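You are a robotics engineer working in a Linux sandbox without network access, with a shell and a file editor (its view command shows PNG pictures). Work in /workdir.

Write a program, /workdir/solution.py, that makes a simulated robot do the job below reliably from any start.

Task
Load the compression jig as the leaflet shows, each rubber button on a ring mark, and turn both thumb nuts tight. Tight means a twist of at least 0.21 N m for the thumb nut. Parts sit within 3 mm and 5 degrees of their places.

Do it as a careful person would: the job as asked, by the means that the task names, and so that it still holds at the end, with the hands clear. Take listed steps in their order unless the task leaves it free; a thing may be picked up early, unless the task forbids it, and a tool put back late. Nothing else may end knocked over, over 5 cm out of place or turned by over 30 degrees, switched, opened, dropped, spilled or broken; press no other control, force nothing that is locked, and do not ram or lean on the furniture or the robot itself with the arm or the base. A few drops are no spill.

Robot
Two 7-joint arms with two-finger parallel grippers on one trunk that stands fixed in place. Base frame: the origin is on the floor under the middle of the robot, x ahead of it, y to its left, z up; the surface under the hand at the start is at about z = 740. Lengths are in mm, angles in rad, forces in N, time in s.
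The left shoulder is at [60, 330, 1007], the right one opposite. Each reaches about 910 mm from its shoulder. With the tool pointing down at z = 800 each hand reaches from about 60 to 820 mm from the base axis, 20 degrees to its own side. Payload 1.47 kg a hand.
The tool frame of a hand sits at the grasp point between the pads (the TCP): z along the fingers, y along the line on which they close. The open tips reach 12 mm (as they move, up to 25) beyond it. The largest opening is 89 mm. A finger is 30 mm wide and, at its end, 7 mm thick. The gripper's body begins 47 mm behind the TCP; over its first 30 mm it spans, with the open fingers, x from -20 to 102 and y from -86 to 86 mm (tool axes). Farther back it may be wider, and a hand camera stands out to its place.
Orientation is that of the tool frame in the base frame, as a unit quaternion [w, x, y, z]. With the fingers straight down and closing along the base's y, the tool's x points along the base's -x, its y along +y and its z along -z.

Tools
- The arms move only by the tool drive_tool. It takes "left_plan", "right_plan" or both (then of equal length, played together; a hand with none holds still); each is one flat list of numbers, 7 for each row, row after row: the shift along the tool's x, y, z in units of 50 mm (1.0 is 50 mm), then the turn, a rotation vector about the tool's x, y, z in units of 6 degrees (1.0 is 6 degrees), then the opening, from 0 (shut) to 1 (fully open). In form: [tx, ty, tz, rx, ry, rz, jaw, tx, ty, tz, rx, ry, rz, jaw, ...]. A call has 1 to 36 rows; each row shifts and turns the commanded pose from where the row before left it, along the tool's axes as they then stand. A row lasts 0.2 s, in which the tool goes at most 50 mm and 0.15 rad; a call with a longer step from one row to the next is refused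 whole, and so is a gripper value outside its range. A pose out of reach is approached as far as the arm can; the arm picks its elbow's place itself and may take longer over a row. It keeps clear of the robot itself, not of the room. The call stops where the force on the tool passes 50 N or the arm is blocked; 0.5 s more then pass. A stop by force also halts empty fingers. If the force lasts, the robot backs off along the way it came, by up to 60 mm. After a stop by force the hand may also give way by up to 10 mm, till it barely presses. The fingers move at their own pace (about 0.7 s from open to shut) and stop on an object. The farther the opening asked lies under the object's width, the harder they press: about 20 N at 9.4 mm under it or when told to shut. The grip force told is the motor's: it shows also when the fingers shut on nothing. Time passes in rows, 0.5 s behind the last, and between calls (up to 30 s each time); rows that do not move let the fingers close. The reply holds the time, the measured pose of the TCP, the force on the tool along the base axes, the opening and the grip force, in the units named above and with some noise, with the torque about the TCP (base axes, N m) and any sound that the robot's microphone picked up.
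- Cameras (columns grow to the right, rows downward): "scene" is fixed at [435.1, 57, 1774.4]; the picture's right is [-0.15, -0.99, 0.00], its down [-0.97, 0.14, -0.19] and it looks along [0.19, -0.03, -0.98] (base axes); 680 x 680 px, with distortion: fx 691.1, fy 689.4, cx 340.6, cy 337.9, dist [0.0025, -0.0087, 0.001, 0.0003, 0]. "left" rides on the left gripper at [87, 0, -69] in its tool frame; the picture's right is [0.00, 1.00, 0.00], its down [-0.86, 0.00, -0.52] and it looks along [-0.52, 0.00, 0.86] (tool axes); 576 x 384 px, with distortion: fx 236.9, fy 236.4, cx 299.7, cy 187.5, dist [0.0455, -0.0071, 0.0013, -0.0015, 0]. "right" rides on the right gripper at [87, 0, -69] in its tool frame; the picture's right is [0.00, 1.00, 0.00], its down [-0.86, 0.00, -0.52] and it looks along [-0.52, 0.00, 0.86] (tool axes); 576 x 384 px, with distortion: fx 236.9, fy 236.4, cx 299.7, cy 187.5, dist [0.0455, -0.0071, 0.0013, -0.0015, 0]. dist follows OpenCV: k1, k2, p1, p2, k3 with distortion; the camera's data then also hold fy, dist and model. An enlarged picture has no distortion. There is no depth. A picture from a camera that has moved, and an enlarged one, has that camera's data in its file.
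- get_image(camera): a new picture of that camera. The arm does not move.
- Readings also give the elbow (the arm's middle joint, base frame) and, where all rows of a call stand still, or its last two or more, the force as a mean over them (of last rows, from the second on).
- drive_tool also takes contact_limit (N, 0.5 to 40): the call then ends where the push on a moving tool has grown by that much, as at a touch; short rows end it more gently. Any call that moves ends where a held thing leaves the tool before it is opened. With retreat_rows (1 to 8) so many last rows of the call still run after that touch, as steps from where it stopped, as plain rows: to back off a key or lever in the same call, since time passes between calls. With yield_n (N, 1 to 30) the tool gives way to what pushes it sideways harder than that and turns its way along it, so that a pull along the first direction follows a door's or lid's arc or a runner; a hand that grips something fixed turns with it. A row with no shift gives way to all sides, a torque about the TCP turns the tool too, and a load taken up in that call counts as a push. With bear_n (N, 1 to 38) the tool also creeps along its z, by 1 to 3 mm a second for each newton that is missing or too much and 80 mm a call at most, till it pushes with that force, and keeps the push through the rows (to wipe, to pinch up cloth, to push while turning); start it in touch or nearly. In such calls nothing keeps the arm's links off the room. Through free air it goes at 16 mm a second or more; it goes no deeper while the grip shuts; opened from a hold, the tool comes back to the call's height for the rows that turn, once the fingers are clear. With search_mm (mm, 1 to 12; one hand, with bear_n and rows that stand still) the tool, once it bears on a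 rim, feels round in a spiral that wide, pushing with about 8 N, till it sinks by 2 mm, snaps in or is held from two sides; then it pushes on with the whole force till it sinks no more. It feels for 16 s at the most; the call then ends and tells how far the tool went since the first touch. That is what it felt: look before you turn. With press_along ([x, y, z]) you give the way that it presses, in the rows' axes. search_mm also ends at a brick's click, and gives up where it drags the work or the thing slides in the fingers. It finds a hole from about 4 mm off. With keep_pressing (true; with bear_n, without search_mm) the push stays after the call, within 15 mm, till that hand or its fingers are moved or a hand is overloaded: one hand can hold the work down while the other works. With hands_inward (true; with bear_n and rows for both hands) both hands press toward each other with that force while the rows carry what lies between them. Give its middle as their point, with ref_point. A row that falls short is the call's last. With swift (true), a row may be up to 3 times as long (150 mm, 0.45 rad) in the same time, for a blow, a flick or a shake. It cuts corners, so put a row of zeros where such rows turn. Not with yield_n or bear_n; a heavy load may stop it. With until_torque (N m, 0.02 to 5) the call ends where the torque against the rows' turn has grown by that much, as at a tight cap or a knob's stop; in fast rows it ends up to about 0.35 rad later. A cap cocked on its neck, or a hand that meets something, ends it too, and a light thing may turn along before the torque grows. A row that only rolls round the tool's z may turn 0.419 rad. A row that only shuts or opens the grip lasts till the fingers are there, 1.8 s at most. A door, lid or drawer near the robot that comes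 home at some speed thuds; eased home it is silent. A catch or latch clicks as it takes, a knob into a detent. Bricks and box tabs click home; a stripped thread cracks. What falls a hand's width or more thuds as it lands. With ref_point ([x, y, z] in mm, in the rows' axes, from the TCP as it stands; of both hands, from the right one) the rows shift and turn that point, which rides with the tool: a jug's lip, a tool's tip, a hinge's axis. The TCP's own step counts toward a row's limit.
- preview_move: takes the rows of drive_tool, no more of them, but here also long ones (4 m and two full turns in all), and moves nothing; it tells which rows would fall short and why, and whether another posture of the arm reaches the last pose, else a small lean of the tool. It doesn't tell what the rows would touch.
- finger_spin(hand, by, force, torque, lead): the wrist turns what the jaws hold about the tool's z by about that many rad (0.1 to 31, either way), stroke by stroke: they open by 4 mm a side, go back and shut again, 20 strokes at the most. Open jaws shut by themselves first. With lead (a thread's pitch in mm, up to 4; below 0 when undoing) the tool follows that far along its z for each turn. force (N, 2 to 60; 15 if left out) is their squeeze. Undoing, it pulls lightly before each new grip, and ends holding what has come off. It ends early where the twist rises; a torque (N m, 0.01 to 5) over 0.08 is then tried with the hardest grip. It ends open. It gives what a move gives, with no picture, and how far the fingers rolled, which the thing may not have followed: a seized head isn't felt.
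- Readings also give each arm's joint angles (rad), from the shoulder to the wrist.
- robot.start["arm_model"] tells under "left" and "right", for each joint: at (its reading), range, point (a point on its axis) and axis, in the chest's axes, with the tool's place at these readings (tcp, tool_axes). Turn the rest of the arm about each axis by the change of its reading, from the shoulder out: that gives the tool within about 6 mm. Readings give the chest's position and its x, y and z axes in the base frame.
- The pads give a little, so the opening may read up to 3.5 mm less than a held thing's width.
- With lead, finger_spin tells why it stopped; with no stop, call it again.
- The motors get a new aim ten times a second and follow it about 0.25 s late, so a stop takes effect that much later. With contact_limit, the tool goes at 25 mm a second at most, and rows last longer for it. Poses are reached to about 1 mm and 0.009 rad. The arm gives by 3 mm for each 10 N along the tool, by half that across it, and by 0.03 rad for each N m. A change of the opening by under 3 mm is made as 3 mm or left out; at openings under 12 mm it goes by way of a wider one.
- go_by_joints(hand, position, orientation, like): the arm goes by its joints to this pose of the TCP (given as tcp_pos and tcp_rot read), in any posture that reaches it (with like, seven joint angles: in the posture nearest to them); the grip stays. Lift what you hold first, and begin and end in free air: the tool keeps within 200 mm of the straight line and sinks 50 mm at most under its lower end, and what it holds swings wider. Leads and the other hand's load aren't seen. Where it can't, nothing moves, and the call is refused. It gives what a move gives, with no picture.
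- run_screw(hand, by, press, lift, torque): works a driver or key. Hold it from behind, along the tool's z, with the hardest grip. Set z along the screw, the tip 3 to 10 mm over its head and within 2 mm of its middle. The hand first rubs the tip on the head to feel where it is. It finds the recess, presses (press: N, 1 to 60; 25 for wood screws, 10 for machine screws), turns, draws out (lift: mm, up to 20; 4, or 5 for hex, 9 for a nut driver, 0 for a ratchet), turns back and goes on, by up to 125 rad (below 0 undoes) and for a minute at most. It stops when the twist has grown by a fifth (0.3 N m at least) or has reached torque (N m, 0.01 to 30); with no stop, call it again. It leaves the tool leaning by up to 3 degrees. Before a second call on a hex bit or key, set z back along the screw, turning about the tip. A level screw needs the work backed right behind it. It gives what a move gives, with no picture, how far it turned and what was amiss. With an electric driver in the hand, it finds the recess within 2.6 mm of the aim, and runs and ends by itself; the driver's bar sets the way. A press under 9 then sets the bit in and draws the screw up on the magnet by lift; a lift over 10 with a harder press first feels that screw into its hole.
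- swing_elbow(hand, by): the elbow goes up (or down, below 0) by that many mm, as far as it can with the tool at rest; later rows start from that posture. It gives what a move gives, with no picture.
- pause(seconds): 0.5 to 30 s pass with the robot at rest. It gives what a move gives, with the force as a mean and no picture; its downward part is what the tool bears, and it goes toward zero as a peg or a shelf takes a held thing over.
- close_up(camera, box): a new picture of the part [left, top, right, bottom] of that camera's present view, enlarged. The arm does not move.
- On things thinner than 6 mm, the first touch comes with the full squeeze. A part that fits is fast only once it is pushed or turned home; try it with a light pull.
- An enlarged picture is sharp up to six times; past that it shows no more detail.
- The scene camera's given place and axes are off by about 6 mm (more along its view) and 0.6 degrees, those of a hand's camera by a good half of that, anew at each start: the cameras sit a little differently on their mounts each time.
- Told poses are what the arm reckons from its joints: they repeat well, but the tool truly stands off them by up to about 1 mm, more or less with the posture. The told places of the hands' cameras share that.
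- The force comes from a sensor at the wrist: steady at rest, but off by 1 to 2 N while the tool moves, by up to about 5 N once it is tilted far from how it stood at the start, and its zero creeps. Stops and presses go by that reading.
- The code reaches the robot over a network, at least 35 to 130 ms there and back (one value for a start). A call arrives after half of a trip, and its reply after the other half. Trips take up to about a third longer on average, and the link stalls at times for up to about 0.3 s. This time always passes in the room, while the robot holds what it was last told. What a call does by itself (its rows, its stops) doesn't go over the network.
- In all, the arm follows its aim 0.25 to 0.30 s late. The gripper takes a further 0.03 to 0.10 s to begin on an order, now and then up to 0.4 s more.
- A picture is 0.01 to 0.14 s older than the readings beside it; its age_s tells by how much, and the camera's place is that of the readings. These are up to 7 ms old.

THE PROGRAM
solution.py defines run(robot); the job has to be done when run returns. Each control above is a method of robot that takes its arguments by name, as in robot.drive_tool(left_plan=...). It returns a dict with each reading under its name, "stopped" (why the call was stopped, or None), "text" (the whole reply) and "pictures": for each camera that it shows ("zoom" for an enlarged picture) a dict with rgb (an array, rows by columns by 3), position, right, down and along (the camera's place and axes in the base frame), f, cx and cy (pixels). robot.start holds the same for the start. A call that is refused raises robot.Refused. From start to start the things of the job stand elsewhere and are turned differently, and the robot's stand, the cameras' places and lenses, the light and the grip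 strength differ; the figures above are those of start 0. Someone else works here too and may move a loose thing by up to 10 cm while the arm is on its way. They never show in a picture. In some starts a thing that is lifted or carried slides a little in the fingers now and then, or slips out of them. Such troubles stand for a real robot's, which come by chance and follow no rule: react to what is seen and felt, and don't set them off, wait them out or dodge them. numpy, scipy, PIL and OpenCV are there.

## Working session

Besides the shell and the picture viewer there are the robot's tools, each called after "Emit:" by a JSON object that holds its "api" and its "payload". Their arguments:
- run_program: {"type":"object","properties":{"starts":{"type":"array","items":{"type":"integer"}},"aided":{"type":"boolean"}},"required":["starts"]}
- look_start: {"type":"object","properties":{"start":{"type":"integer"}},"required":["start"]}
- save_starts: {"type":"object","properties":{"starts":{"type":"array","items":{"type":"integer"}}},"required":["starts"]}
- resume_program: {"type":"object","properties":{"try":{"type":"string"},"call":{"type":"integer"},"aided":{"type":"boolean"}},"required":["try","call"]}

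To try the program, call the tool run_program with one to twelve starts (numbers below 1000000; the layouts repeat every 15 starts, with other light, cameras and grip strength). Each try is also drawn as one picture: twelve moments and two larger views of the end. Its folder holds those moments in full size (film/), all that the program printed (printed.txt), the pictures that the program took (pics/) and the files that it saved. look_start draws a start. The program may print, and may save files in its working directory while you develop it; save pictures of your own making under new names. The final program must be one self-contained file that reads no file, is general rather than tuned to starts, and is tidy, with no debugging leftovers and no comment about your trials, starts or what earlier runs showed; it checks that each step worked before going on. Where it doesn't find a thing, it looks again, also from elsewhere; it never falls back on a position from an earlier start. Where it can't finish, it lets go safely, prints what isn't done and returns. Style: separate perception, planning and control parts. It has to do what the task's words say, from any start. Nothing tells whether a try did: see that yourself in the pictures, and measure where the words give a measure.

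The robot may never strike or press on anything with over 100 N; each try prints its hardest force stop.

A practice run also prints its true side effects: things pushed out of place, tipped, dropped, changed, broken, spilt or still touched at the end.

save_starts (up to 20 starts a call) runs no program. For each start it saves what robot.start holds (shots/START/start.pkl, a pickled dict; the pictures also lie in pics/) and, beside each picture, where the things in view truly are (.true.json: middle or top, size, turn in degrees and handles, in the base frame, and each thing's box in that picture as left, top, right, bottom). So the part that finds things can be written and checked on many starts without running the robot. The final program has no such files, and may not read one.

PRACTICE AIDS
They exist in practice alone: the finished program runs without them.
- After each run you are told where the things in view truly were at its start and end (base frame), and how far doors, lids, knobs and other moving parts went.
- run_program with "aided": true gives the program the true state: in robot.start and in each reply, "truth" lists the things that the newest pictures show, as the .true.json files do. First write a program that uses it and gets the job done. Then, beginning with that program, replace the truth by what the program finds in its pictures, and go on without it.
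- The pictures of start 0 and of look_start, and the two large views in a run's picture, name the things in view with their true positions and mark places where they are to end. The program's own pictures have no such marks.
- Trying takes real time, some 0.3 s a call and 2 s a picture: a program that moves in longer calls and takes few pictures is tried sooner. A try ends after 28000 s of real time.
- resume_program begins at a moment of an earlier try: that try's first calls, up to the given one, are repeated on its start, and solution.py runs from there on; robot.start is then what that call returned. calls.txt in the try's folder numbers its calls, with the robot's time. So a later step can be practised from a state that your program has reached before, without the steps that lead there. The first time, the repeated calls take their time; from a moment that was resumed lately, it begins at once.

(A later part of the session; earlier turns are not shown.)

```bash
cd /workdir; cat src/e_ctrl.py
```

```text
# ---------------------------------------------------------------------------
# Control
# ---------------------------------------------------------------------------


class Setback(Exception):
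    """A step did not work out; the job looks again and retries."""


class Link:
    """The robot, with its newest readings."""

    def __init__(self, robot):
        self.robot = robot
        self.readings = robot.start
        self.lenses = robot.start["pictures"]

    def call(self, name, **arguments):
        try:
            reply = getattr(self.robot, name)(**arguments)
        except self.robot.Refused as refusal:
            raise Setback(f"{name} was refused: {refusal}") from refusal
        if "left_tcp_pos" in reply:
            self.readings = reply
        return reply

    def drive(self, plans, **options):
        """Play rows for one hand or both; tells whether they ran to their end."""
        length = max(map(len, plans.values()))
        for first in range(0, length, 36):
            chunks = {}
            for side, rows in plans.items():
                padded = rows + [[0.0] * 6 + rows[-1][6:]] * (length - len(rows))
                chunks[side + "_plan"] = [float(value) for row in padded[first:first + 36] for value in row]
            if self.call("drive_tool", **chunks, **options)["stopped"]:
                return False
        return True

    def picture(self, camera):
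        return self.call("get_image", camera=camera)["pictures"][camera]

    def close_up(self, camera, whole, points):
        """An enlarged picture of the points, given a view of the camera's whole picture."""
        pixels = whole.project(points)
        size = np.array(whole.rgb.shape[1::-1], float)
        half = size * np.clip((np.ptp(pixels, axis=0) / size).max(), 1 / 6, 1.0) / 2
        middle = np.clip((pixels.min(0) + pixels.max(0)) / 2, half, size - half)
        box = np.clip([*(middle - half), *(middle + half)], 0, [*size, *size])
        return self.call("close_up", camera=camera, box=[float(value) for value in box])["pictures"]["zoom"]


class Hand:
    """One arm with its gripper and its camera."""

    def __init__(self, link, side):
        self.link, self.side = link, side
        self.opening = WIDE_OPEN
        self.held = None                # the thing in the jaws, in the tool's frame
        self.mount = np.zeros(6)
        self.white = None               # the bench's colour in this camera
        self.calibrated = False
        self.lens = self.pose.inverse() @ View(link.lenses[side]).told

    def reading(self, name):
        return self.link.readings[f"{self.side}_{name}"]

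    @property
    def pose(self):
        w, x, y, z = self.reading("tcp_rot")
        return Pose(np.array(self.reading("tcp_pos"), float), Rotation.from_quat([x, y, z, w]).as_matrix())

    @property
    def stance(self):
        """The present stance, its heading counted the way the wrist is wound."""
        pose = self.pose
        wound = np.degrees(self.reading("joint angles")[6]) * (1 if self.side == "left" else -1)
        rough = outward(self.side, pose.p) + wound
        heading = rough + wrap(bearing(pose.R[:, 1]) + 90 - rough)
        return Stance(pose.p, heading, float(np.degrees(np.arctan2(pose.R[2, 0], -pose.R[2, 2]))))

    @property
    def width(self):
        return self.reading("gripper_width")

    @property
    def force(self):
        return np.array(self.reading("force"), float)

    @property
    def load(self):
        """The held thing in the room."""
        return Thing(self.held.kind, self.pose @ self.held.pose)

    @property
    def boxes(self):
        if self.held:
            return np.concatenate([hand_boxes(self.width), held_boxes(self.held)])
        return np.concatenate([hand_boxes(self.width), hand_boxes(self.opening)])

    def grips(self, width):
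        return self.opening == 0 and -4.0 < self.width - width < 2.5

    def check_hold(self):
        if self.held and not self.grips(width_of(self.held.kind)):
            raise Setback(f"the {self.held.kind} part has left the {self.side} hand")

    def still_rows(self, count):
        return [[0.0] * 6 + [self.opening / WIDE_OPEN]] * count

    def rows(self, stances, step):
        """Rows that lead from the present pose through the stances, at most step mm each."""
        way = [self.stance] + list(stances)
        lengths = [max(np.linalg.norm(b.p - a.p) / step, np.hypot(b.heading - a.heading, b.lean - a.lean) / 7.5, 1e-6)
                   for a, b in zip(way, way[1:])]
        marks = np.concatenate([[0], np.cumsum(lengths)])
        rows, last = [], self.pose
        for mark in np.linspace(0, marks[-1], int(np.ceil(marks[-1])) + 1)[1:]:
            leg = min(np.searchsorted(marks, mark) - 1, len(lengths) - 1)
            pose = way[leg].toward(way[leg + 1], (mark - marks[leg]) / lengths[leg]).pose
            change = last.inverse() @ pose
            rows.append([*(change.p / 50), *(np.degrees(turn_vector(change.R)) / 6), self.opening / WIDE_OPEN])
            last = pose
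        return rows

    def shift_rows(self, shift, step):
        count = int(np.ceil(np.linalg.norm(shift) / step)) or 1
        return [[*(self.pose.R.T @ shift / count / 50), 0, 0, 0, self.opening / WIDE_OPEN]] * count

    def follow(self, stances, step=36.0):
        """Go through the stances in free air, and come to rest."""
        finished = self.link.drive({self.side: self.rows(stances, step) + self.still_rows(2)})
        self.check_hold()
        if not finished or np.linalg.norm(self.pose.p - stances[-1].p) > 8:
            raise Setback(f"the {self.side} hand did not get to its place")

    def rise(self, height, step=16.0):
        self.follow([within_reach(self.side, self.stance.shifted(UP * height), 2.0)], step)

    def feel_to(self, place, step, limit):
        """Go to a place until something pushes back; tells how far above it the tool ends."""
        self.link.drive({self.side: self.shift_rows(place - self.pose.p, step)}, contact_limit=limit)
        self.check_hold()
        return self.pose.p[2] - place[2]

    def raise_elbow(self):
        """Keep to one posture, since the arm's own error changes with the elbow's place."""
        self.link.call("swing_elbow", hand=self.side, by=200.0)
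        self.check_hold()

    def seek_stud(self):
        """Bear down with the held part and feel round; tells whether it sank over a stud."""
        plan = {self.side + "_plan": self.still_rows(1)[0] * 2}
        down = [float(value) for value in -self.pose.R[2]]
        reply = self.link.call("drive_tool", **plan, bear_n=5.0, search_mm=4.0, press_along=down)
        self.check_hold()
        return "sank" in (reply["stopped"] or "")

    def lower_to(self, floor, step, limit):
        """Lower the held part's underside to a height; tells how far above it the part ends."""
        return self.feel_to(self.pose.p + UP * (floor - self.load.floor), step, limit)

    def set_opening(self, opening):
        self.opening = opening
        self.link.drive({self.side: self.still_rows(1)})

    def let_go(self):
        kind, self.held = self.held.kind, None
        self.set_opening(open_for(kind))

    def view(self, points=None):
        """A view from the hand's camera, placed by the tool's reading; enlarged round the points, if given."""
        told = self.pose @ self.lens
        if points is None:
            picture = self.link.picture(self.side)
        else:
            picture = self.link.close_up(self.side, View(self.link.lenses[self.side], self.mount).stand_at(told), points)
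        view = View(picture, self.mount)
        return view.stand_at(Pose(told.p, view.told.R))

    def look(self, points=None):
        """The same with the fingers blanked."""
        view = self.view(points)
        view.hide(finger_solids(self.pose, self.width, 1.2 if self.calibrated else 5.0))
        return view
```

```bash
cd /workdir; sed -n 1,360p src/f_job.py
```

```text
# ---------------------------------------------------------------------------
# The job
# ---------------------------------------------------------------------------

WORK_AREA = Grid((700.0, -45.0), (235.0, 430.0))
LOOKOUTS = [np.array([x, y, TABLE]) for x in (570.0, 780.0) for y in (-40.0, -310.0, 230.0)]
HOVER = 58.0                            # above a grip, for the last look at a part
SEATED = 2.4                            # the most that a button may be off its mark
PITCH = 1.5
TWIST = 0.3                             # N m, with a margin over what counts as tight
LEAPFROG = 0.35                         # how far one nut may get ahead of the other
LONGEST_SPIN = 17.0                     # rad in one call
PATIENCE = 10                           # setbacks in a row without progress


class Job:
    def __init__(self, robot):
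        self.link = Link(robot)
        self.hands = {side: Hand(self.link, side) for side in SHOULDERS}
        eye = View(self.link.lenses["scene"]).camera.p
        self.parking = {side: parking(side, eye, WORK_AREA) for side in SHOULDERS}
        self.bench = Bench()
        self.scene_mount = np.zeros(6)
        self.ready = False              # the jig is found and the cameras are squared
        self.origin = None              # where the part in the hand was taken from
        self.setbacks = 0

    @property
    def variation(self):
        """A number between -1 and 1 that changes with each setback, so that no look is just repeated."""
        return float(np.sin(2.4 * self.setbacks))

    # Getting about

    def move_to(self, hand, goal):
        way = route(hand.side, hand.stance, goal, hand.boxes, self.bench.points())
        hand.follow(way, 26.0 if hand.held else 36.0)

    def travel(self, hand, goal):
        """Go to a place of work, with the other hand out of the way."""
        for other in self.hands.values():
            if other is not hand:
                self.park(other)
        self.move_to(hand, goal)
        hand.raise_elbow()

    def park(self, hand):
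        if np.linalg.norm(hand.pose.p - self.parking[hand.side].p) > 15:
            self.move_to(hand, self.parking[hand.side])

    def park_both(self):
        for hand in self.hands.values():
            self.park(hand)

    # Looking

    def scene_close_up(self, points):
        return self.link.close_up("scene", View(self.link.lenses["scene"], self.scene_mount), points)

    def scene_view(self):
        self.park_both()
        length, width = WORK_AREA.half
        halves = [[at_height(WORK_AREA.middle, TABLE) + (x, y, 0) for x in (-length, length) for y in ends]
                  for ends in ((-width, 15), (-15, width))]
        return Mosaic([self.scene_close_up(corners) for corners in halves], self.scene_mount)

    def survey(self):
        """See what lies loose on the bench; where parts are lacking, follow up the hints of them."""
        bench = self.bench
        view = self.scene_view()
        survey = survey_bench(view, WORK_AREA)
        bench.adopt(survey)
        for hint in survey.hints:
            if bench.lacks(hint.kind) and not bench.on_jig(hint) and bench.amended(hint):
                close = View(self.scene_close_up(surroundings(hint)), self.scene_mount)
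                part = confirm_hint(close, hint, survey.white)
                if not part:
                    bench.doubted[hint] = None
                elif not part.among(bench.loose, 10.0) and bench.amended(part):
                    bench.loose.append(part)
        plate = bench.lacks("plate") and find_standing_plate(view, WORK_AREA, bench.newly_covered())
        if plate and self.topple(plate, plate):
            raise Setback("a plate stood on its edge and has been tipped over")

    def search(self, kind):
        """Look for a thing that the scene camera does not show, with the hands' cameras."""
        bench, doubtful = self.bench, []

        def fits(thing):
            return thing.kind == kind and (kind == "base" or not bench.on_jig(thing))

        for place in LOOKOUTS:
            hand = self.hands["left" if place[1] > 0 else "right"]
            hand.opening = WIDE_OPEN
            heading = outward(hand.side, place) + 25 * self.variation
            self.travel(hand, camera_stance(hand.side, place, heading, 22, 280, 12))
            survey = survey_bench(hand.look(), Grid(place, 190))
            for thing in filter(fits, survey.things):
                if not thing.among(bench.doubted, 15.0):
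                    return thing
                doubtful.append(thing)
            for hint in list(filter(fits, survey.hints))[:6]:
                if part := confirm_hint(hand.look(surroundings(hint)), hint, survey.white):
                    return part
        if not doubtful:
            raise Setback(f"no {kind} part is in sight")
        return max(doubtful, key=lambda thing: thing.score - sum(thing.among([other], 15.0) for other in bench.doubted))

    def find_jig(self):
        """Find the empty base, and use its ring marks to square all three cameras with the arms."""
        view = self.scene_view()
        survey = survey_bench(view, WORK_AREA)
        bases = [thing for thing in survey.things if thing.kind == "base" and not thing.among(self.bench.doubted, 10)]
        self.bench.jig = (bases[0] if bases else self.search("base")).pose
        self.bench.adopt(survey)
        self.bench.take_stock()
        for hand in self.hands.values():
            if not hand.calibrated:
                self.calibrate(hand)
        if bases:
            self.scene_mount[:3] += view.told.R.T @ at_height(self.bench.jig.p - bases[0].p, 0.0)
        self.bench.doubted.clear()
        self.survey()
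        self.bench.take_stock()
        self.ready = True

    def calibrate(self, hand):
        sightings = []
        inward = 1 if hand.side == "right" else -1
        jig = self.bench.jig
        for swing, lean in ((-60, 10), (20, 25), (85, 5)):
            heading = outward(hand.side, jig.p) + inward * swing + 15 * self.variation
            self.travel(hand, camera_stance(hand.side, jig.p, heading, lean, 215))
            view = hand.view()
            pose, share = locate_marks(view, jig, 20 if sightings else 40, (-3, 0, 3), (5, 5, 8, 0, 0, 3))
            if share < 0.6:
                self.bench.doubted.update({} if sightings else {Thing("base", jig): None})
                raise Setback("the jig's ring marks do not show")
            sightings.append((view, hand.pose, pose))
            jig = Pose(at_height(pose.p, jig.p[2]), pose.R)
        mount, jig, miss = calibrate_mount(sightings, hand.width)
        if miss > 1.5:
            raise Setback("the views of the jig do not agree")
        hand.mount, hand.calibrated = mount, True
        hand.white = np.median([bench_colour(view, jig.p) for view, _, _ in sightings], axis=0)
        self.bench.jig = Pose(at_height(jig.p, TABLE + BASE_SIZE[2]), jig.R)

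    def sight_jig(self, hand):
        """Stand over the jig and measure its place; returns the view."""
        bench = self.bench
        hand.opening = WIDE_OPEN
        self.travel(hand, camera_stance(hand.side, bench.jig.p, bench.jig.yaw - 90 + 10 * self.variation, 20, 220))
        view = hand.look(slab(bench.jig, (270, 110, 0)))
        jig, score = locate_jig(view, bench.jig, bench.level)
        if score < 0.35:
            jig, score = locate_jig(self.scene_view(), bench.jig, bench.level, 120, 30)
            bench.jig = jig if score > 0.35 else bench.jig
            raise Setback("the jig is no longer where it was")
        bench.jig = jig
        return view

    def inspect(self, hand):
        """Look down on the jig: where it stands, and what lies on its top layer."""
        bench = self.bench
        view = self.sight_jig(hand)
        level = bench.level
        if level == len(LAYERS):
            slots = set(NUT_SLOTS.values())
            on_studs = {slot for slot in slots if nut_shows(view, bench.deck(level).along(slot.along), hand.white)}
            bench.gaps = {slot: bench.gaps.get(slot, 6.0) for slot in on_studs}
        elif bench.filled >= set(button_slots(level)) and locate_marks(view, bench.deck(level + 1), 3)[1] > 0.8:
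            bench.filled.add(Slot("plate", level))
            return
        else:
            slots = set(spacer_slots(level) + button_slots(level))
            on_studs = {slot for slot in spacer_slots(level) if spacer_score(view, bench.seat(slot).p) > 0.3}
        bench.filled = bench.filled - slots | on_studs
        self.sort_deck(hand, view, slots)

    def sort_deck(self, hand, view, slots):
        """Tell the parts on the top layer that sit in their slots from those that lie astray, on it or beside it."""
        bench = self.bench
        deck, size = bench.deck(bench.level), PLATE_SIZE if bench.level else BASE_SIZE
        grid = Grid(deck.p, (90, 140), 0.7)

        def on_deck(thing):
            clear_of_studs = min(apart(thing.p, deck.along(stud)) for stud in STUDS) > 15
            return clear_of_studs and outside_slab(deck, size, thing.p) == 0

        parts = list(filter(on_deck, find_round_parts(view, grid, deck.p[2], hand.white, 0.9)))
        known = parts + [bench.seat(slot) for slot in slots & bench.filled]
        hints = list(filter(on_deck, find_hints(view, grid, deck.p[2], hand.white, known)))
        hints += [hint for hint in find_hints(view, grid, TABLE, hand.white, known)
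                  if 0 < outside_slab(deck, size, hint.p) and outside_slab(bench.jig, BASE_SIZE, hint.p) < 22]
        confirmed = filter(None, (confirm_hint(view, hint, hand.white) for hint in hints if bench.wanting(hint.kind)))
        bench.hints = [hint for hint in confirmed if not hint.among(known, 10.0)]
        bench.loose = [thing for thing in bench.loose if not bench.on_jig(thing)]
        for part in parts:
            part.pose = locate_round_part(view, part.kind, part.pose, 2, (2, 2, 0, 0, 0, 0))[0]
            seated = {slot for slot in slots if part.among([bench.seat(slot)], SEATED)}
            bench.filled |= seated
            bench.loose += [] if seated else [part]

    def sight_loose(self, hand, thing):
        """Where a loose part is exactly, if it plainly lies as it should, and which other parts show round it."""
        view = hand.look()
        if thing.kind == "plate":
            return locate_plate(view, thing.pose), []
        found, others = locate_upright(view, thing, hand.white)
        if found and found.kind == "nut":
            lying = locate_resting(hand.look(surroundings(found)), found, 10)
            found = found if lying.pose.tilt < 20 else None
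        return found if found and found.score > 0.68 else None, others

    def examine(self, hand, thing):
        """Look straight down at a round part that is not plain to see; returns it as it lies."""
        bench = self.bench
        hand.opening = WIDE_OPEN
        self.travel(hand, camera_stance(hand.side, thing.p, outward(hand.side, thing.p) + 30 * self.variation, 16, 215))
        known = [other for other in bench.loose + list(map(bench.seat, bench.filled))
                 if other is not thing and other.kind != "plate" and other.floor >= thing.floor - 2]
        part = locate_tumbled(hand.look(surroundings(thing, 58.0)), thing, hand.white, known)
        if not part:
            bench.doubted[thing] = None
            raise Setback(f"the {thing.kind} part is no longer where it was")
        return part

    def sight_load(self, hand, view):
        """Measure how the held part lies in the jaws."""
        load = hand.load
        if load.kind == "plate":
            pose, score = locate_marks(view, load.pose, 10, (0,), (3, 3, 3, 0.5, 3, 1), PLATE_CIRCLES)
        else:
            pose, score = locate_held_part(view, load, unit(hand.stance.heading))
        if score < 0.15:
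            raise Setback(f"the {load.kind} part does not lie square in the hand")
        hand.held = Thing(load.kind, hand.pose.inverse() @ pose)

    def sight_stud(self, view, along):
        """Correct the jig's place by the end of one stud."""
        expected = self.bench.stud_end(along)
        end, score = locate_stud(view, expected, 15, 6)
        if score < (0.25 if apart(end, expected) < 2.5 else 0.45):
            raise Setback("the stud does not show")
        self.bench.jig = self.bench.jig.shifted(end - expected)

    # Handling parts

    def take(self, move):
        """Look closely at the part of a move and pick it up; one that has tumbled is set right instead."""
        hand, bench, planned = self.hands[move.side], self.bench, move.thing
        hover = grasp_stance(planned, move.take.heading, move.lean, move.take.draw).shifted(UP * HOVER)
        self.approach(hand, hover, open_for(planned.kind, move.take.draw))
        thing, others = self.sight_loose(hand, planned)
        if thing:
            return self.grip(move, thing, others)
        if planned.kind == "plate":
            bench.doubted[planned] = None
            raise Setback("the plate is no longer where it was")
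        part = self.examine(hand, planned)
        if part.on_edge:
            self.dislodge(planned, part)
        thing = part.upright(planned.floor)
        if apart(thing.p, planned.p) > 12:
            bench.doubted[planned] = thing
            raise Setback(f"the {planned.kind} part is not where it seemed to be")
        self.approach(hand, hover, open_for(planned.kind))
        self.grip(move, thing, others)
        if part.pose.tilt > 90:
            self.flip(hand)
        return hand

    def approach(self, hand, stance, opening):
        hand.opening = opening
        self.travel(hand, within_reach(hand.side, stance, 8.0))

    def grip(self, move, thing, others):
        hand, bench, kind = self.hands[move.side], self.bench, thing.kind
        heading = move.take.heading
        bench.mishaps.append((thing.p, heading))
        heading += wrap(thing.pose.yaw - heading, 180) if kind == "plate" else 0.0
        stance = grasp_stance(thing, heading, move.lean, move.take.draw)
        if any(clearance(stance, hand.boxes, thing_points(other)) < 0.5 for other in others):
            raise Setback(f"something lies too close to the {kind} part")
        hand.follow([within_reach(hand.side, stance.shifted(UP * rise), 3.0) for rise in (45, height_of(kind) + 5)], 16)
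        if hand.feel_to(stance.p, 2.5, 4.0) > 2.5:
            raise Setback(f"a finger met something beside the {kind} part")
        hand.set_opening(0.0)
        if not hand.grips(width_of(kind)):
            raise Setback(f"the jaws did not close on the {kind} part")
        bench.mishaps.pop()
        bench.loose.remove(move.thing)
        hand.held = gripped(thing, hand.stance)
        self.origin = Thing(kind, Pose.level(hand.load.p, heading))
        hand.rise(24.0)
        return hand

    def set_down(self, hand, goal, heading):
        """Stand the held part on what lies at a place, and let go."""
        self.travel(hand, carrying(hand.held, goal.p + UP * (SLIDE + 8), heading))
        hand.lower_to(goal.floor, 2.0, 3.0)
        hand.let_go()
        self.bench.loose.append(goal)
        hand.rise(26.0)

    def set_aside(self, move):
        self.set_down(self.take(move), move.goal, move.put.heading)

    def present(self, hand, top, heading):
        """Hold the part higher than the studs and beside its place, so that the camera sees both."""
        top = at_height(top, self.bench.stud_end(0)[2] + height_of(hand.held.kind) + 14)
        self.travel(hand, within_reach(hand.side, carrying(hand.held, top, heading)))

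    def withdraw(self, hand):
        """Rise straight up until the empty fingers are above the studs."""
        hand.rise(max(self.bench.stud_end(0)[2] + 34 - hand.pose.p[2], 16.0))

    def pull_off(self, hand):
        """Lift the held part gently until it is above the studs; tells whether it came free."""
        height = self.bench.stud_end(0)[2] + 10 - hand.load.floor
        return height < 2 or hand.feel_to(hand.pose.p + UP * height, 2.5, 10.0) > -4

    def seat_button(self, hand, slot, heading):
        bench = self.bench
        self.present(hand, bench.seat(slot).p - (14 + hand.stance.lean) * unit(heading), heading)
        deck = bench.deck(slot.level)
        free = [other.along for other in button_slots(slot.level) if other not in bench.filled]
        marks = np.concatenate([column(deck.along(mark), MARK_RADIUS + 8, deck.p[2], deck.p[2]) for mark in free])
        view = hand.look(np.concatenate([marks, column(hand.load.p, 22, hand.load.floor, hand.load.p[2])]))
        self.sight_load(hand, view)
        circles = tuple(circle for circle in MARK_CIRCLES if circle.along in free)
        seen, share = locate_marks(view, deck, 7, (0,), (3, 3, 0, 0, 0, 1), circles)
        if share < 0.35:
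            raise Setback("the ring mark does not show")
        stance = carrying(hand.held, seen.along(slot.along, BUTTON.height), heading)
        above = within_reach(hand.side, replace(stance, p=at_height(stance.p, hand.pose.p[2])), 3.0)
        hand.follow([above, stance.shifted(UP * (SLIDE + 8))], 14)
        if hand.feel_to(stance.p, 2.0, 3.0) > SLIDE:
            raise Setback("the button met something on its way down")
        hand.let_go()

    def aim_at_stud(self, hand, slot, heading):
        """Measure the held part against a stud's end, and stand with it right above its place."""
        bench = self.bench
        if slot.kind == "plate":
            heading += wrap(bench.jig.yaw - heading, 180)
            along = max(STUDS, key=lambda stud: bench.stud_end(stud) @ unit(heading))
            self.present(hand, bench.seat(slot).p + (44 + 4 * self.variation) * bench.jig.R[:, 1], heading)
            self.sight_load(hand, hand.look())
            heading += wrap(hand.stance.heading - hand.load.pose.yaw, 180)
            end = bench.stud_end(along)
            view = hand.look(column(end, 22, end[2] - 18, end[2]))
        else:
            along = slot.along
            self.present(hand, bench.seat(slot).p - (18 + 0.4 * hand.stance.lean) * unit(heading), heading)
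            end, load = bench.stud_end(along), hand.load
            view = hand.look(np.concatenate([column(load.p, 20, load.floor - 4, load.p[2]),
                                             column(end, 13, end[2] - 18, end[2])]))
            self.sight_load(hand, view)
        self.sight_stud(view, along)
```

```bash
cd /workdir; sed -n 361,700p src/f_job.py
```

```text
        stance = carrying(hand.held, at_height(bench.seat(slot).p, end[2] + height_of(slot.kind) + 6), heading)
        for height in (4.0, 0.0):       # the second, short move takes out what the first one missed by
            hand.follow([stance.shifted(UP * height)], 6.0)

    def thread_on(self, hand, slot, heading):
        """Bring a spacer or a plate over the studs and lower it to its seat."""
        end, floor = self.bench.stud_end(0)[2], self.bench.seat(slot).floor
        for _ in range(2):
            self.aim_at_stud(hand, slot, heading)
            if any(hand.lower_to(end - 6, 1.5, limit) < 2.0 for limit in (5.0, 9.0)) or hand.seek_stud():
                break
            if not self.pull_off(hand):
                break
        else:
            raise Setback(f"the {slot.kind} does not go onto the stud")
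        if not any(hand.lower_to(floor + SLIDE, 3.5, limit) < 2.0 for limit in (7.0, 7.0, 10.0, 13.0)):
            raise Setback(f"the {slot.kind} does not go down to its seat")
        hand.lower_to(floor, 1.2, 5.0)
        hand.let_go()

    def start_nut(self, hand, slot, heading):
        """Set a nut over its stud's end and give it its first turns."""
        end = self.bench.stud_end(slot.along)[2]
        for _ in range(2):
            self.aim_at_stud(hand, slot, heading)
            hand.lower_to(end - 9, 1.0, 3.0)
            entered = hand.load.floor < end - 1.8 or hand.seek_stud()
            if entered and hand.load.floor > end - 7.5 or not self.pull_off(hand):
                break
        else:
            raise Setback("the nut does not go over its stud")
        self.bench.gaps[slot] = min(hand.load.floor, end - 3) - self.bench.deck(slot.level).p[2]
        hand.held = None
        self.spin(slot, LONGEST_SPIN)

    def fill(self, slot):
        """Bring a part to a slot, by way of a nearer place if no one grip serves at both ends."""
        bench = self.bench
        self.clear_deck()
        if not bench.lying(slot.kind):
            self.survey()
        if not bench.lying(slot.kind):
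            bench.loose.append(self.search(slot.kind))
        for _ in range(4):
            if move := plan_filling(bench, slot):
                break
            self.ease(plan_easing(bench, slot), bench.lying(slot.kind))
        else:
            raise Setback(f"no {slot.kind} part can be brought to the jig")
        hand = self.take(move)
        if hand.held.blank:
            hand, move = self.turn_over(hand, move.goal)
        ways = {"spacer": self.thread_on, "plate": self.thread_on, "nut": self.start_nut}
        ways.get(slot.kind, self.seat_button)(hand, slot, move.put.heading)
        bench.filled.add(slot)
        self.withdraw(hand)

    def spin(self, slot, angle):
        """Turn the nut between the jaws; tells how far it went and whether it is tight."""
        hand = self.hands[slot.side]
        reply = self.link.call("finger_spin", hand=hand.side, by=float(angle), lead=PITCH, torque=TWIST)
        hand.opening = hand.width
        rolled = float(reply["fingers rolled"])
        self.bench.gaps[slot] -= PITCH * rolled / (2 * np.pi)
        return rolled, "torque" in (reply["stopped"] or "")

    def sight_nut(self, slot):
        """Stand over a nut on its stud and measure its place and height."""
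        hand, nut = self.hands[slot.side], self.bench.seat(slot)
        hand.opening = open_for("nut") + 6
        stance = grasp_stance(nut, outward(hand.side, nut.p), 0.0)
        above = within_reach(hand.side, stance.shifted(UP * 26 - 6 * unit(stance.heading)))
        if apart(hand.pose.p, nut.p) < 12:
            hand.follow([above], 12.0)
        else:
            self.travel(hand, above)
        view = hand.look(column(nut.p, 25, nut.floor, nut.p[2] + 4))
        pose, score = locate_round_part(view, "nut", nut.pose, 9, (4, 4, 4, 0, 0, 0))
        if score < 0.4:
            raise Setback("the nut does not show on its stud")
        self.bench.gaps[slot] += pose.p[2] - nut.p[2]
        return Thing("nut", pose)

    def turn_nut(self, slot, nut, angle):
        hand = self.hands[slot.side]
        stance = grasp_stance(nut, outward(hand.side, nut.p), 0.0)
        hand.follow([stance.shifted(UP * 17), stance], 6.0)
        outcome = self.spin(slot, angle)
        hand.rise(22.0)
        return outcome

    # Parts that have tumbled, or lie in a tight place

    def dislodge(self, thing, part=None):
        """Tip a part over or bring it into the open. Either way, it has to be looked for afresh."""
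        part = part or self.examine(self.hands["left" if thing.p[1] > 0 else "right"], thing)
        if not (part.on_edge and self.topple(thing, part) or self.pluck(thing, part)):
            self.bench.doubted[thing] = None
            raise Setback(f"no finger can get at the {part.kind} part")
        raise Setback(f"the {part.kind} part lay awkwardly and has been moved")

    def topple(self, thing, part):
        """Tip a part from its edge onto its face, if there is room for that."""
        side, stroke = plan_topple(self.bench, thing, part)
        if side:
            hand = self.hands[side]
            self.approach(hand, stroke[0], 0.0)
            if hand.feel_to(stroke[1].p, 4.0, 4.0) < 3.0:
                hand.feel_to(stroke[3].p, 3.0, 6.0)
            hand.rise(30.0)
        return bool(side)

    def pluck(self, thing, part):
        """Carry a part into the open just as it lies, if there is a grip for that."""
        side, take, put = plan_pluck(self.bench, thing, part)
        if side:
            hand = self.hands[side]
            self.approach(hand, take.shifted(UP * 45), PLUCK_OPENING)
            hand.feel_to(take.p, 3.0, 4.0)
            hand.set_opening(0.0)
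            hand.feel_to(take.p + UP * 45, 5.0, 8.0)
            boxes = np.concatenate([hand.boxes, [((-26, -16, 10), (26, 16, 48))]])
            hand.follow(route(side, hand.stance, put.shifted(UP * 30), boxes, self.bench.points(without=thing)), 20.0)
            hand.feel_to(put.p, 2.5, 3.0)
            hand.set_opening(PLUCK_OPENING)
            hand.rise(35.0)
        return bool(side)

    def flip(self, hand):
        """Take the held nut, which is collar up, to an open place and turn it over there, a quarter turn at a time."""
        spot, heading = plan_flip(self.bench, hand.load, hand.side)
        if not spot:
            raise Setback("there is no room to turn the nut over")
        self.set_down(hand, spot, heading)
        for sweep in quarter_turns(spot, heading):
            hand.follow(sweep[-2:0:-1], 10.0)
            hand.feel_to(sweep[0].p, 2.5, 3.0)
            hand.set_opening(0.0)
            hand.follow(sweep[1:-1], 8.0)
            hand.feel_to(sweep[-1].p, 1.5, 3.0)
            hand.set_opening(open_for("nut"))
        hand.rise(30.0)
        raise Setback("the nut lay collar up and has been turned over")

    def turn_over(self, giver, seat):
        """Pass a plate that lies blank side up to the other hand, face to face; returns that hand and its move."""
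        taker = self.hands["right" if giver.side == "left" else "left"]
        move = plan_move(self.bench, seat, [seat], [taker.side])
        if not move:
            raise Setback("the other hand can't bring the plate to the jig")
        offer, take, taken = plan_handover(giver.side, giver.held, move.lean)
        self.travel(giver, replace(offer, lean=giver.stance.lean))
        giver.follow([offer])
        taker.opening = open_for("plate", 8.0)
        self.move_to(taker, drawn_back(take)[-1])
        taker.follow(drawn_back(take)[::-1], 20.0)
        taker.feel_to(take.p, 4.0, 5.0)
        taker.set_opening(0.0)
        if taker.grips(width_of("plate")):
            giver.let_go()
            taker.held, leaver, keeper, lean = taken, giver, taker, move.lean
        else:
            taker.set_opening(WIDE_OPEN)
            leaver, keeper, lean = taker, giver, move.lean
        leaver.follow(drawn_back(leaver.stance), 20.0)
        self.park(leaver)
        keeper.follow([replace(keeper.stance, lean=lean)])
        if keeper is giver:
            raise Setback("the other hand did not get hold of the plate")
        return taker, move

    def ease(self, move, things):
        """Set one of the things aside by a move; with none, dislodge the first of them."""
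        if move:
            return self.set_aside(move)
        if things[0].kind == "plate":
            raise Setback("no plate can be gripped")
        self.dislodge(things[0])

    # The steps

    def clear_deck(self):
        """Set aside what lies loose on the jig."""
        bench = self.bench
        while strays := bench.strays():
            self.ease(plan_aside(bench, strays), strays)

    def fill_all(self, slots):
        for slot in slots:
            if slot not in self.bench.filled:
                self.fill(slot)

    def draw_near(self):
        """Clear a lane and draw the jig by its studs until the hands can stand upright over them."""
        bench = self.bench
        for _ in range(12):
            if nut_margin(bench.jig) > LEAST_MARGIN - 1:
                return
            self.survey()
            shift = plan_drag(bench)
            lane = lane_of(bench.jig, shift)
            if not in_lane(bench, lane):
                self.drag(shift)
                self.inspect(self.hands["left"])
            while blocking := in_lane(bench, lane):
                self.ease(plan_aside(bench, blocking, lane), blocking)
        raise Setback("the jig does not come within reach")

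    def drag(self, shift):
        hands = self.hands.values()
        for hand in hands:
            stance = stud_stance(self.bench, hand.side)
            hand.opening = 28.0
            self.move_to(hand, stance.shifted(UP * 50))
            if hand.feel_to(stance.p, 5.0, 5.0) > 4:
                raise Setback("a finger met something beside a stud")
        self.set_openings(0.0)
        if not all(hand.grips(2 * STUD_RADIUS) for hand in hands):
            raise Setback("the jaws did not close on the studs")
        starts = {hand: hand.pose.p for hand in hands}
        for share in (0.3, 0.7, 1.0):
            plans = {hand.side: hand.shift_rows(starts[hand] + share * shift - hand.pose.p, 3.0) for hand in hands}
            self.link.drive(plans, contact_limit=20)
        moved = np.mean([hand.pose.p - starts[hand] for hand in hands], axis=0)
        self.bench.jig = self.bench.jig.shifted(at_height(moved, 0.0))
        self.set_openings(28.0)
        for hand in hands:
            self.withdraw(hand)

    def set_openings(self, opening):
        for hand in self.hands.values():
            hand.opening = opening
        self.link.drive({side: hand.still_rows(1) for side, hand in self.hands.items()})

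    def load_layer(self, level):
        """Spacers, buttons and, once a look has borne these out, the plate."""
        bench = self.bench
        slots = spacer_slots(level) + button_slots(level)
        for _ in range(3):
            self.fill_all(slots)
            self.inspect(self.hands["left"])
            if bench.filled >= set(slots):
                break
        else:
            raise Setback(f"the {LAYERS[level]} layer does not come right")
        self.fill_all([Slot("plate", level)])
        if locate_marks(self.sight_jig(self.hands["left"]), bench.deck(level + 1), 3)[1] < 0.5:
            bench.filled.remove(Slot("plate", level))
            raise Setback("the plate does not lie on its buttons")

    def fit_nut(self, slot):
        """Put a nut on its stud and run it down to the top plate."""
        self.fill_all([slot])
        for _ in range(5):
            nut = self.sight_nut(slot)
            gap = self.bench.gaps[slot]
            if gap < 1.0 or self.turn_nut(slot, nut, min(2 * np.pi * (gap - 0.3) / PITCH, LONGEST_SPIN))[1]:
                return
        raise Setback("the nut does not run down its stud")

    def tighten(self):
        """Turn the higher nut just past the other, so that the plates stay level, until neither gives any more."""
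        gaps, tight = self.bench.gaps, set()
        for _ in range(40):
            slot = max(set(NUT_SLOTS.values()) - tight, key=gaps.get)
            nut = self.sight_nut(slot)
            travel = gaps[slot] - min(gaps.values()) + LEAPFROG
            rolled, firm = self.turn_nut(slot, nut, 2 * np.pi * min(travel / PITCH, 1.0))
            tight = tight if rolled < 0.6 else set()
            tight |= {slot} if firm else set()
            if len(tight) == len(NUT_SLOTS):
                return
        raise Setback("the nuts do not get tight")

    def proceed(self):
        """Do whatever is still to be done."""
        bench = self.bench
        if not self.ready:
            self.find_jig()
        if bench.level == 0:
            self.fill_all(spacer_slots(0))
        while bench.level < len(LAYERS):
            self.draw_near()
            self.load_layer(bench.level)
        for slot in NUT_SLOTS.values():
            self.fit_nut(slot)
        self.tighten()
        self.park_both()

    # Keeping on

    def free_hands(self):
        for hand in self.hands.values():
            holds = hand.held and hand.grips(width_of(hand.held.kind))
            if holds and (not self.bench.on_jig(hand.load) or self.pull_off(hand)):
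                self.set_down(hand, self.origin, self.origin.pose.yaw)
            elif hand.opening == 0:
                hand.held = None
                hand.set_opening(min(max(hand.width + 2 * JAW_PLAY, 20.0), WIDE_OPEN))
        self.park_both()

    def recover(self):
        """Free the hands and look at everything afresh."""
        self.free_hands()
        if self.ready:
            self.inspect(self.hands["right" if self.setbacks % 2 else "left"])
            self.survey()

    def work(self):
        """Tells whether the job got done."""
        most_filled = stalled = 0
        while stalled < PATIENCE:
            try:
                if self.setbacks:
                    self.recover()
                self.proceed()
                return True
            except Setback as setback:
                print("Setback:", setback)
                self.setbacks += 1
                stalled = 1 if len(self.bench.filled) > most_filled else stalled + 1
                most_filled = max(most_filled, len(self.bench.filled))
        return False

    def give_up(self):
        """Leave things safely, and say what is not done."""
        for _ in range(3):
            with suppress(Setback):
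                self.free_hands()
                break
        missing = [f"{self.bench.wanting(kind)} {kind}" for kind in KIT if self.bench.wanting(kind)]
        print("Not done: the nuts are not tight; parts not in the jig:", ", ".join(missing) or "none")


def run(robot):
    job = Job(robot)
    if not job.work():
        job.give_up()
```

```bash
cd /workdir; cat dev/dbg.py; echo ------; cat dev/rs.py; echo -----; cat dev/x5.py; echo ----; cat dev/lg.sh; echo; cat dev/ed.py; echo; cat dev/endb.py; python dev/endb.py 'runs/035*'
```

```text
# ---- practice-only logging ----
import pickle as _pk, time as _time
np.set_printoptions(precision=2,suppress=True,linewidth=200)
_TR=[];_LOG=[];_N=[0];_F=open('log.txt','w');_T=[0]
def _p(*a): print(*a,file=_F,flush=True)
_print=print
def _both(*a): _print('#%d'%_N[0],*a);_p('!!',*a)
_call0=Link.call
def _call(self,name,**a):
    r=_call0(self,name,**a);_N[0]+=1
    if r.get('truth'): _TR.append((_N[0],name,r['truth']))
    if 'left_tcp_pos' in r and name not in('get_image','close_up'):
        sides=[k[:-5] for k in a if k.endswith('_plan')] or ([a['hand']] if 'hand' in a else ['left','right'])
        extra={k[:50]:str(v)[:230] for k,v in r.items() if k not in('text','pictures','truth','arm_model','time') and v is not None and not k.startswith(('left_','right_','chest')) and 'joints allow' not in k and not k.startswith(('stopped in','stops so','right hand out','left hand out'))}
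        for h in sides:
            n=len(a.get(h+'_plan',[]))//7
            _p('  #%d %s %s t%.0f n%d'%(_N[0],name[:5],h[0],r['time'],n),np.array(r[h+'_tcp_pos']),'F',r[h+'_force'],'T',r[h+'_wrist_torque'],'w',r[h+'_gripper_width'],r[h+'_finger_force'],'j4,7',r[h+'_joint angles'][2],r[h+'_joint angles'][6],{k:v for k,v in a.items() if not k.endswith('_plan')} or '',extra or '')
    return r
Link.call=_call
_look0=Hand.view
def _look(self,*a,**k):
    v=_look0(self,*a,**k)
    _LOG.append(dict(n=_N[0],side=self.side,rgb=np.nan_to_num(v.rgb).astype(np.uint8),white=self.white,told=(v.told.p,v.told.R),focal=v.focal,centre=v.centre,dist=v.dist,mount=self.mount,tool=(self.pose.p,self.pose.R),width=self.width,args=[]))
    _p('  #%d look %s f%.0f'%(_N[0],self.side[0],v.focal[0]))
    return v
Hand.view=_look
def _plain(x):
    if isinstance(x,Pose): return ('Pose',x.p,x.R)
    if isinstance(x,Thing): return ('Thing',x.kind,x.pose.p,x.pose.R)
    if isinstance(x,list): return [_plain(y) for y in x]
    if isinstance(x,Grid): return ('Grid',np.array(x.middle),x.half,x.step)
    if isinstance(x,tuple) and x and isinstance(x[0],Circle): return ('Circles',[(c.along,c.radius,c.look) for c in x])
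    return x
_depth=[0]
def _spy(name,show):
    f=globals()[name]
    def g(*a,**k):
        _depth[0]+=1
        try: r=f(*a,**k)
        finally: _depth[0]-=1
        if not _depth[0]:
            _p('    =',name,*show(a,r))
            if _LOG and isinstance(a[0],View) and not isinstance(a[0],Mosaic): _LOG[-1]['args'].append((name,[_plain(x) for x in a[1:]]))
        return r
    globals()[name]=g
def _d(g,p): return (g.inverse()@p).p,np.degrees(turn_vector(g.R.T@p.R))
def _ts(ts): return ' '.join('%s(%.0f,%.0f)%.2f'%(t.kind[:3],*t.p[:2],t.score) for t in ts)
def _m(m): return [None] if not m else ['%s %s(%d,%d)>(%d,%d) l%d h%d/%d d%d r%.1f/%.1f'%(m.side[0],m.thing.kind,*m.thing.p[:2],*m.goal.p[:2],m.lean,m.take.heading,m.put.heading,m.take.draw,m.take.room,m.put.room)]
_spy('locate_marks',lambda a,r:(r[0].p,*_d(a[1],r[0]),'q%.2f'%r[1]))
_spy('locate_round_part',lambda a,r:(a[1],r[0].p,*_d(a[2],r[0]),'q%.2f'%r[1]))
_spy('locate_jig',lambda a,r:(r[0].p,'%.1f'%r[0].yaw,*_d(a[1],r[0]),'q%.2f'%r[1]))
_spy('locate_held_part',lambda a,r:(a[1].kind,r[0].p,*_d(a[1].pose,r[0]),'q%.2f'%r[1]))
_spy('locate_plate',lambda a,r:(r.p,*_d(a[1],r.pose),'q%.2f'%r.score,r.blank) if r else (None,))
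_spy('confirm_hint',lambda a,r:(_ts([a[1]]),r and r.p))
_spy('locate_stud',lambda a,r:(r[0],r[0]-a[1],'q%.2f'%r[1]))
_spy('locate_resting',lambda a,r:(r.kind,r.p,'tilt %.0f yaw %.0f q%.2f'%(r.pose.tilt,bearing(r.pose.R[:,2]),r.score)))
_spy('locate_upright',lambda a,r:(_ts([r[0]] if r[0] else []),'|',_ts(r[1])))
_spy('locate_tumbled',lambda a,r:(a[1].kind,a[1].p,)+((r.middle,'tilt %.0f yaw %.0f q%.2f'%(r.pose.tilt,bearing(r.pose.R[:,2]),r.score)) if r else (None,)))
_spy('plan_pluck',lambda a,r:(r[0],*[(s.p,round(s.heading),s.lean) for s in r[1:] if s]))
_spy('plan_topple',lambda a,r:(r[0],*[(s.p,round(s.heading),s.lean) for s in (r[1] or [])[1:4:2]]))
_spy('find_hints',lambda a,r:(_ts(r),))
_spy('spacer_score',lambda a,r:('q%.2f'%r,))
_spy('find_kind',lambda a,r:(_ts(r),))
_spy('find_round_parts',lambda a,r:(_ts(r),))
_spy('survey_bench',lambda a,r:(_ts(r.things),'| %d hints'%len(r.hints),_ts(r.hints[:3])))
_spy('calibrate_mount',lambda a,r:(r[0][:3],r[0][3:]*1000,r[1].p,r[1].yaw,r[2]))
_spy('plan_filling',lambda a,r:_m(r));_spy('plan_aside',lambda a,r:_m(r));_spy('plan_drag',lambda a,r:(r,))
_JOB=[]
_init0=Job.__init__
def _init(self,robot): _init0(self,robot);_JOB.append(self)
Job.__init__=_init
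_run0=run
def run(robot):
    global print
    t=_time.time()
    def print(*a,**k):
        if k: _print(*a,**k)
        else: _both(*a)
    try: _run0(robot)
    finally:
        _pk.dump(_LOG,open('log.pkl','wb'));_pk.dump(_TR,open('truth.pkl','wb'));_print('real %.0f s, cpu %.0f s'%(_time.time()-t,_time.process_time()))
------
"""rs.py RUN:CALL:LEVEL ... -> dev/x_state.py : job state for a resume at a moment with empty hands (picked by the start's time)."""
import sys,re,json,glob,numpy as np
num=lambda s:[float(x) for x in re.findall(r'-?\d+\.?\d*',s)]
out=[]
for arg in sys.argv[1:]:
    run,call,level=arg.split(':');call=int(call)
    d='/workdir/runs/'+run
    n=0;jig=base=cal=None;mounts={};side=None;t=0
    for l in open(d+'/log.txt'):
        m=re.match(r'  #(\d+)',l)
        if m: n=int(m.group(1))
        if n>call: break
        m=re.match(r'  #\d+ \w+ \w t(\d+)',l)
        if m: t=int(m.group(1))
        m=re.match(r'  #\d+ look (\w)',l)
        if m: side={'l':'left','r':'right'}[m.group(1)]
        if base is None and 'survey_bench' in l: base=num(re.search(r'bas\([^)]*\)',l).group(0))
        if 'calibrate_mount' in l:
            v=num(l);mounts[side]=v[:3]+[x/1000 for x in v[3:6]];cal=v[6:10];jig=cal
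        if '= locate_jig' in l and float(l.split('q')[-1])>.4: jig=num(l)[:4]
    out.append(dict(t=t,mounts=mounts,jig=jig,shift=[cal[0]-base[0],cal[1]-base[1],0],level=int(level)))
open('/workdir/dev/x_state.py','w').write('\n_STS='+repr(out)+'''
_init1=Job.__init__
class _R:
    def __init__(s,r):
        s.r=r;P={k:r.get_image(camera=k)['pictures'][k] for k in('left','right','scene')}
        s.start=dict(r.pause(seconds=0.5));s.start['pictures']=P
    def __getattr__(s,k): return getattr(s.r,k)
def _init2(self,robot):
    r=_R(robot);_init1(self,r)
    _ST=min(_STS,key=lambda s:abs(s['t']-r.start['time']))
    for s,m in _ST['mounts'].items():
        hand=self.hands[s];hand.mount=np.array(m);hand.calibrated=True
        hand.opening=0.0 if hand.reading('finger_force')>5 else hand.width
    self.scene_mount[:3]=View(self.link.lenses['scene']).told.R.T@np.array(_ST['shift'],float)
    self.bench.jig=Pose.level([*_ST['jig'][:2],756.0],_ST['jig'][3])
    for k in range(_ST['level']): self.bench.filled|=set(spacer_slots(k)+button_slots(k)+[Slot('plate',k)])
    self.free_hands()
    for hand in self.hands.values(): hand.white=bench_colour(self.sight_jig(hand),self.bench.jig.p)
    self.ready=True;self.setbacks=2
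Job.__init__=_init2
''')
-----

# fault injection: let go of the held part at random moments of a carry
_follow0=Hand.follow
_rng=np.random.default_rng()
_drops=[0]
def _follow(self,stances,step=36.0):
    if self.held and _drops[0]<9 and _rng.random()<(0.10 if len(stances)<3 else 0.25):
        rows=self.rows(stances,step)+self.still_rows(2)
        k=int(_rng.integers(0,max(len(rows)-3,1)));_drops[0]+=1
        rows=[list(r) for r in rows[:k+3]]
        for r in rows[k:]: r[6]=(self.width+9)/WIDE_OPEN
        kind=self.held.kind
        self.link.drive({self.side:rows})
        self.set_opening(0.0)
        self.link.picture('scene')
        t=self.link.readings.get('truth') or []
        print('DROP',kind,self.load.p.round(),' | '.join('%s %s t%s'%(x['name'][:7],list(map(int,x['centre'])),x.get('tilt')) for x in t if 8<abs(x.get('tilt') or 0)<172 and any(k in x['name'] for k in('button','spacer','nut','steel'))))
        self.check_hold()
    return _follow0(self,stances,step)
Hand.follow=_follow
----
#!/bin/bash
# lg.sh RUN from to [width]
awk -v a=$2 -v b=$3 '{ if (match($0,/^  #[0-9]+/)) n=substr($0,4,RLENGTH-3)+0; if (n>=a && n<=b) print }' /workdir/runs/$1/log.txt | sed -E "s/ T \[[^]]*\]//; s/ j4,7 [-0-9.]+ [-0-9.]+//; s/\{'contact_limit': ([0-9.]+)\}/cl\1/; s/drive //; s/ t[0-9]+ / /; s/\{'stopped': .stopped in row ([0-9]+)[^:]*: (.{25}).*/STOP\1 \2/; s/locate_//; s/  +/ /g; s/\[0. 0. 0.\] //; s/\[ /[/g" | cut -c1-${4:-170}

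def sub(path, old, new):
    path='/workdir/src/'+path
    s=open(path).read()
    assert s.count(old)==1, (path, old, s.count(old))
    open(path,'w').write(s.replace(old,new))
def between(path, a, b, new):
    path='/workdir/src/'+path
    s=open(path).read()
    assert s.count(a)==1, (path,a,s.count(a))
    i=s.index(a); j=len(s) if b is None else s.index(b,i)
    open(path,'w').write(s[:i]+new+s[j:])
    return s[i:j]
A,B,C,P,E,J='a_head.py','b_view.py','c_fit.py','d_plan.py','e_ctrl.py','f_job.py'

import pickle,sys,glob,numpy as np
for d in sorted(glob.glob(sys.argv[1])):
    try: T=pickle.load(open(d+'/truth.pkl','rb'))
    except Exception: continue
    res=[]
    for n,name,t in T:
        if name!='finger_spin': continue
        jig=[x for x in t if 'jig base' in x['name']]
        if not jig: continue
        c=np.array(jig[0]['centre']);a=np.radians(jig[0]['yaw']);u=np.array([np.cos(a),np.sin(a)])
        pl={round((x['centre'][2]-772)/20.3):x for x in t if 'steel plate' in x['name']}
        e=[]
        for x in t:
            if 'button' in x['name']:
                p=np.array(x['centre'][:2])-c[:2]
                e.append(min(np.linalg.norm(p-k*38*u) for k in(-1,0,1)))
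        if e: res.append('%.1f(%d)'%(max(e),len(e)))
    if res: print(d[5:],' '.join(res))
035_start4040 1.0(3) 1.0(3) 1.0(2) 1.0(2) 1.0(2) 1.0(2) 1.0(2) 1.0(2) 1.0(2) 1.0(2) 1.4(2) 1.4(2) 1.4(2)
035_start4041 1.0(3) 1.0(3) 1.0(3) 1.0(3) 1.0(3) 1.0(3) 1.0(3) 1.0(3) 1.0(3) 1.0(3) 1.0(3) 0.0(3) 1.0(3) 1.4(3) 1.4(3)
035_start4042 2.0(3) 2.0(3) 1.4(3) 1.4(3) 1.4(3) 1.4(3) 1.4(3) 1.4(3) 1.4(3) 1.4(3) 1.4(3) 1.4(3) 1.0(3) 1.0(3) 1.4(3) 1.4(3)
```

```bash
cd /workdir; cat dev/sv.py; echo ----; cat dev/off.py; echo ---; cat dev/h1.py; ls runs/035_start4043 runs/035_start4043/pics | head -30; cat runs/035_start4043/printed.txt | cut -c1-150
```

```text
exec(open('/workdir/dev/h1.py').read())
for a in sys.argv[1:]:
    run,n=a.split(':');n=int(n)
    fs=sorted(int(f.split('/')[-1].split('_')[0]) for f in glob.glob(f'/workdir/runs/{run}/pics/*_*.json'))
    k=[m for m in fs if m>=n and m+1 in fs and json.load(open(glob.glob(f'/workdir/runs/{run}/pics/{m:03d}_*.json')[0]))['position'][2]>1400][0]
    t=time.time();s=survey_bench(scene(run,k),WORK_AREA)
    f=lambda ts:' '.join('%s(%.0f,%.0f,%d)%.2f'%(t.kind[:3],*t.p[:2],t.pose.yaw,t.score) for t in ts)
    print(a,k,'%.1fs'%(time.time()-t),f([t for t in s.things if t.kind in('plate','base','spacer')]),'|',len(s.hints),' '.join('%s(%.0f,%.0f)'%(t.kind[:3],*t.p[:2]) for t in s.hints[:9]))
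----
import pickle,glob,json,sys,time
from PIL import Image
exec(compile(''.join(open(f).read() for f in sorted(glob.glob('/workdir/src/*.py'))),'sol','exec'))
np.set_printoptions(precision=2,suppress=True,linewidth=200)
def load(run,hide=True):
    out={}
    for l in pickle.load(open(f'/workdir/runs/{run}/log.pkl','rb')):
        v=View.__new__(View);v.rgb=l['rgb'].astype(np.float32);h,w=v.rgb.shape[:2]
        if 'hid' in l: v.rgb[np.unpackbits(l['hid']).reshape(h,w)>0]=np.nan
        v.told=Pose(*l['told']);v.focal=l['focal'];v.centre=l['centre'];v.dist=l['dist'];v.mount=l['mount'];v.stand_at(v.told)
        v.tool=Pose(*l['tool']);v.width=l['width'];v.side=l['side'];v.mount=l['mount'];v.white=l.get('white');v.args=l['args'];out[l['n']]=v
        if 'hid' not in l and hide: v.hide(finger_solids(v.tool,v.width,1.2))
    return out
def img(v):
    im=v.rgb.copy();im[np.isnan(im[...,0])]=(60,0,90);return im.astype(np.uint8)
def draw(im,v,pts,col=(255,0,0)):
    for u in v.project(pts): cv2.circle(im,(int(u[0]*16),int(u[1]*16)),8,col,-1,cv2.LINE_AA,4)
def sheet(ims,cols=3,name='a',w=500):
    ims=[cv2.resize(i,(w,int(w*i.shape[0]/i.shape[1])),interpolation=cv2.INTER_AREA) for i in ims]
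    h=max(i.shape[0] for i in ims);ims=[np.pad(i,((0,h-i.shape[0]),(0,0),(0,0))) for i in ims]
    while len(ims)%cols: ims.append(ims[0]*0)
    Image.fromarray(np.vstack([np.hstack(ims[k:k+cols]) for k in range(0,len(ims),cols)])).save(f'/workdir/pics/{name}.png')
def label(im,t): cv2.putText(im,str(t),(4,20),0,.6,(255,255,0),2);return im

def unplain(x):
    if isinstance(x,tuple) and x and isinstance(x[0],str):
        if x[0]=='Pose': return Pose(x[1],x[2])
        if x[0]=='Thing': return Thing(x[1],Pose(x[2],x[3]))
        if x[0]=='Grid': return Grid(*x[1:])
        if x[0]=='Circles': return tuple(Circle(*c) for c in x[1])
    return x
---
exec(open('/workdir/dev/off.py').read())
def pic(run,n):
    f=glob.glob(f'/workdir/runs/{run}/pics/{n:03d}_*.json')[0]
    d=json.load(open(f));d['rgb']=np.array(Image.open(f[:-5]+'.png').convert('RGB'));return d
def scene(run,n): return Mosaic([pic(run,n),pic(run,n+1)],np.zeros(6))
runs/035_start4043:
calls.txt
film
film.png
log.pkl
log.txt
pics
printed.txt
solution.py
truth.pkl

runs/035_start4043/pics:
000_left.json
000_left.png
000_right.json
000_right.png
000_scene.json
000_scene.png
004_zoom.json
004_zoom.png
005_zoom.json
005_zoom.png
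009_left.json
009_left.png
013_left.json
013_left.png
016_left.json
016_left.png
022_right.json
022_right.png
#36 DROP spacer [ 694. -114.  841.] 
#36 Setback: the spacer part has left the right hand
#75 DROP spacer [758.  57. 845.] 
#75 Setback: the spacer part has left the left hand
#142 DROP black [721.  36. 784.] 
#142 Setback: the black part has left the right hand
#162 DROP plate [701. 211. 785.] 
#162 Setback: the plate part has left the left hand
#183 DROP plate [689. 110. 872.] 
#183 Setback: the plate part has left the left hand
#202 Setback: the plate part has left the left hand
#222 DROP plate [771. 205. 785.] 
#222 Setback: the plate part has left the left hand
#263 DROP spacer [593. -48. 773.] 
#263 Setback: the spacer part has left the right hand
#280 DROP spacer [594. -48. 773.] 
#280 Setback: the spacer part has left the right hand
#294 Setback: the jaws did not close on the spacer part
#316 DROP spacer [720. -74. 845.] 
#316 Setback: the spacer part has left the right hand
#497 Setback: the plate part has left the left hand
#618 Setback: no plate part is in sight
#652 Setback: no plate part is in sight
#686 Setback: no plate part is in sight
#747 Setback: no plate part is in sight
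#781 Setback: no plate part is in sight
#815 Setback: no plate part is in sight
#849 Setback: no plate part is in sight
#883 Setback: no plate part is in sight
#917 Setback: no plate part is in sight
#918 Not done: the nuts are not tight; parts not in the jig: 2 nut, 1 plate
real 1233 s, cpu 135 s
```

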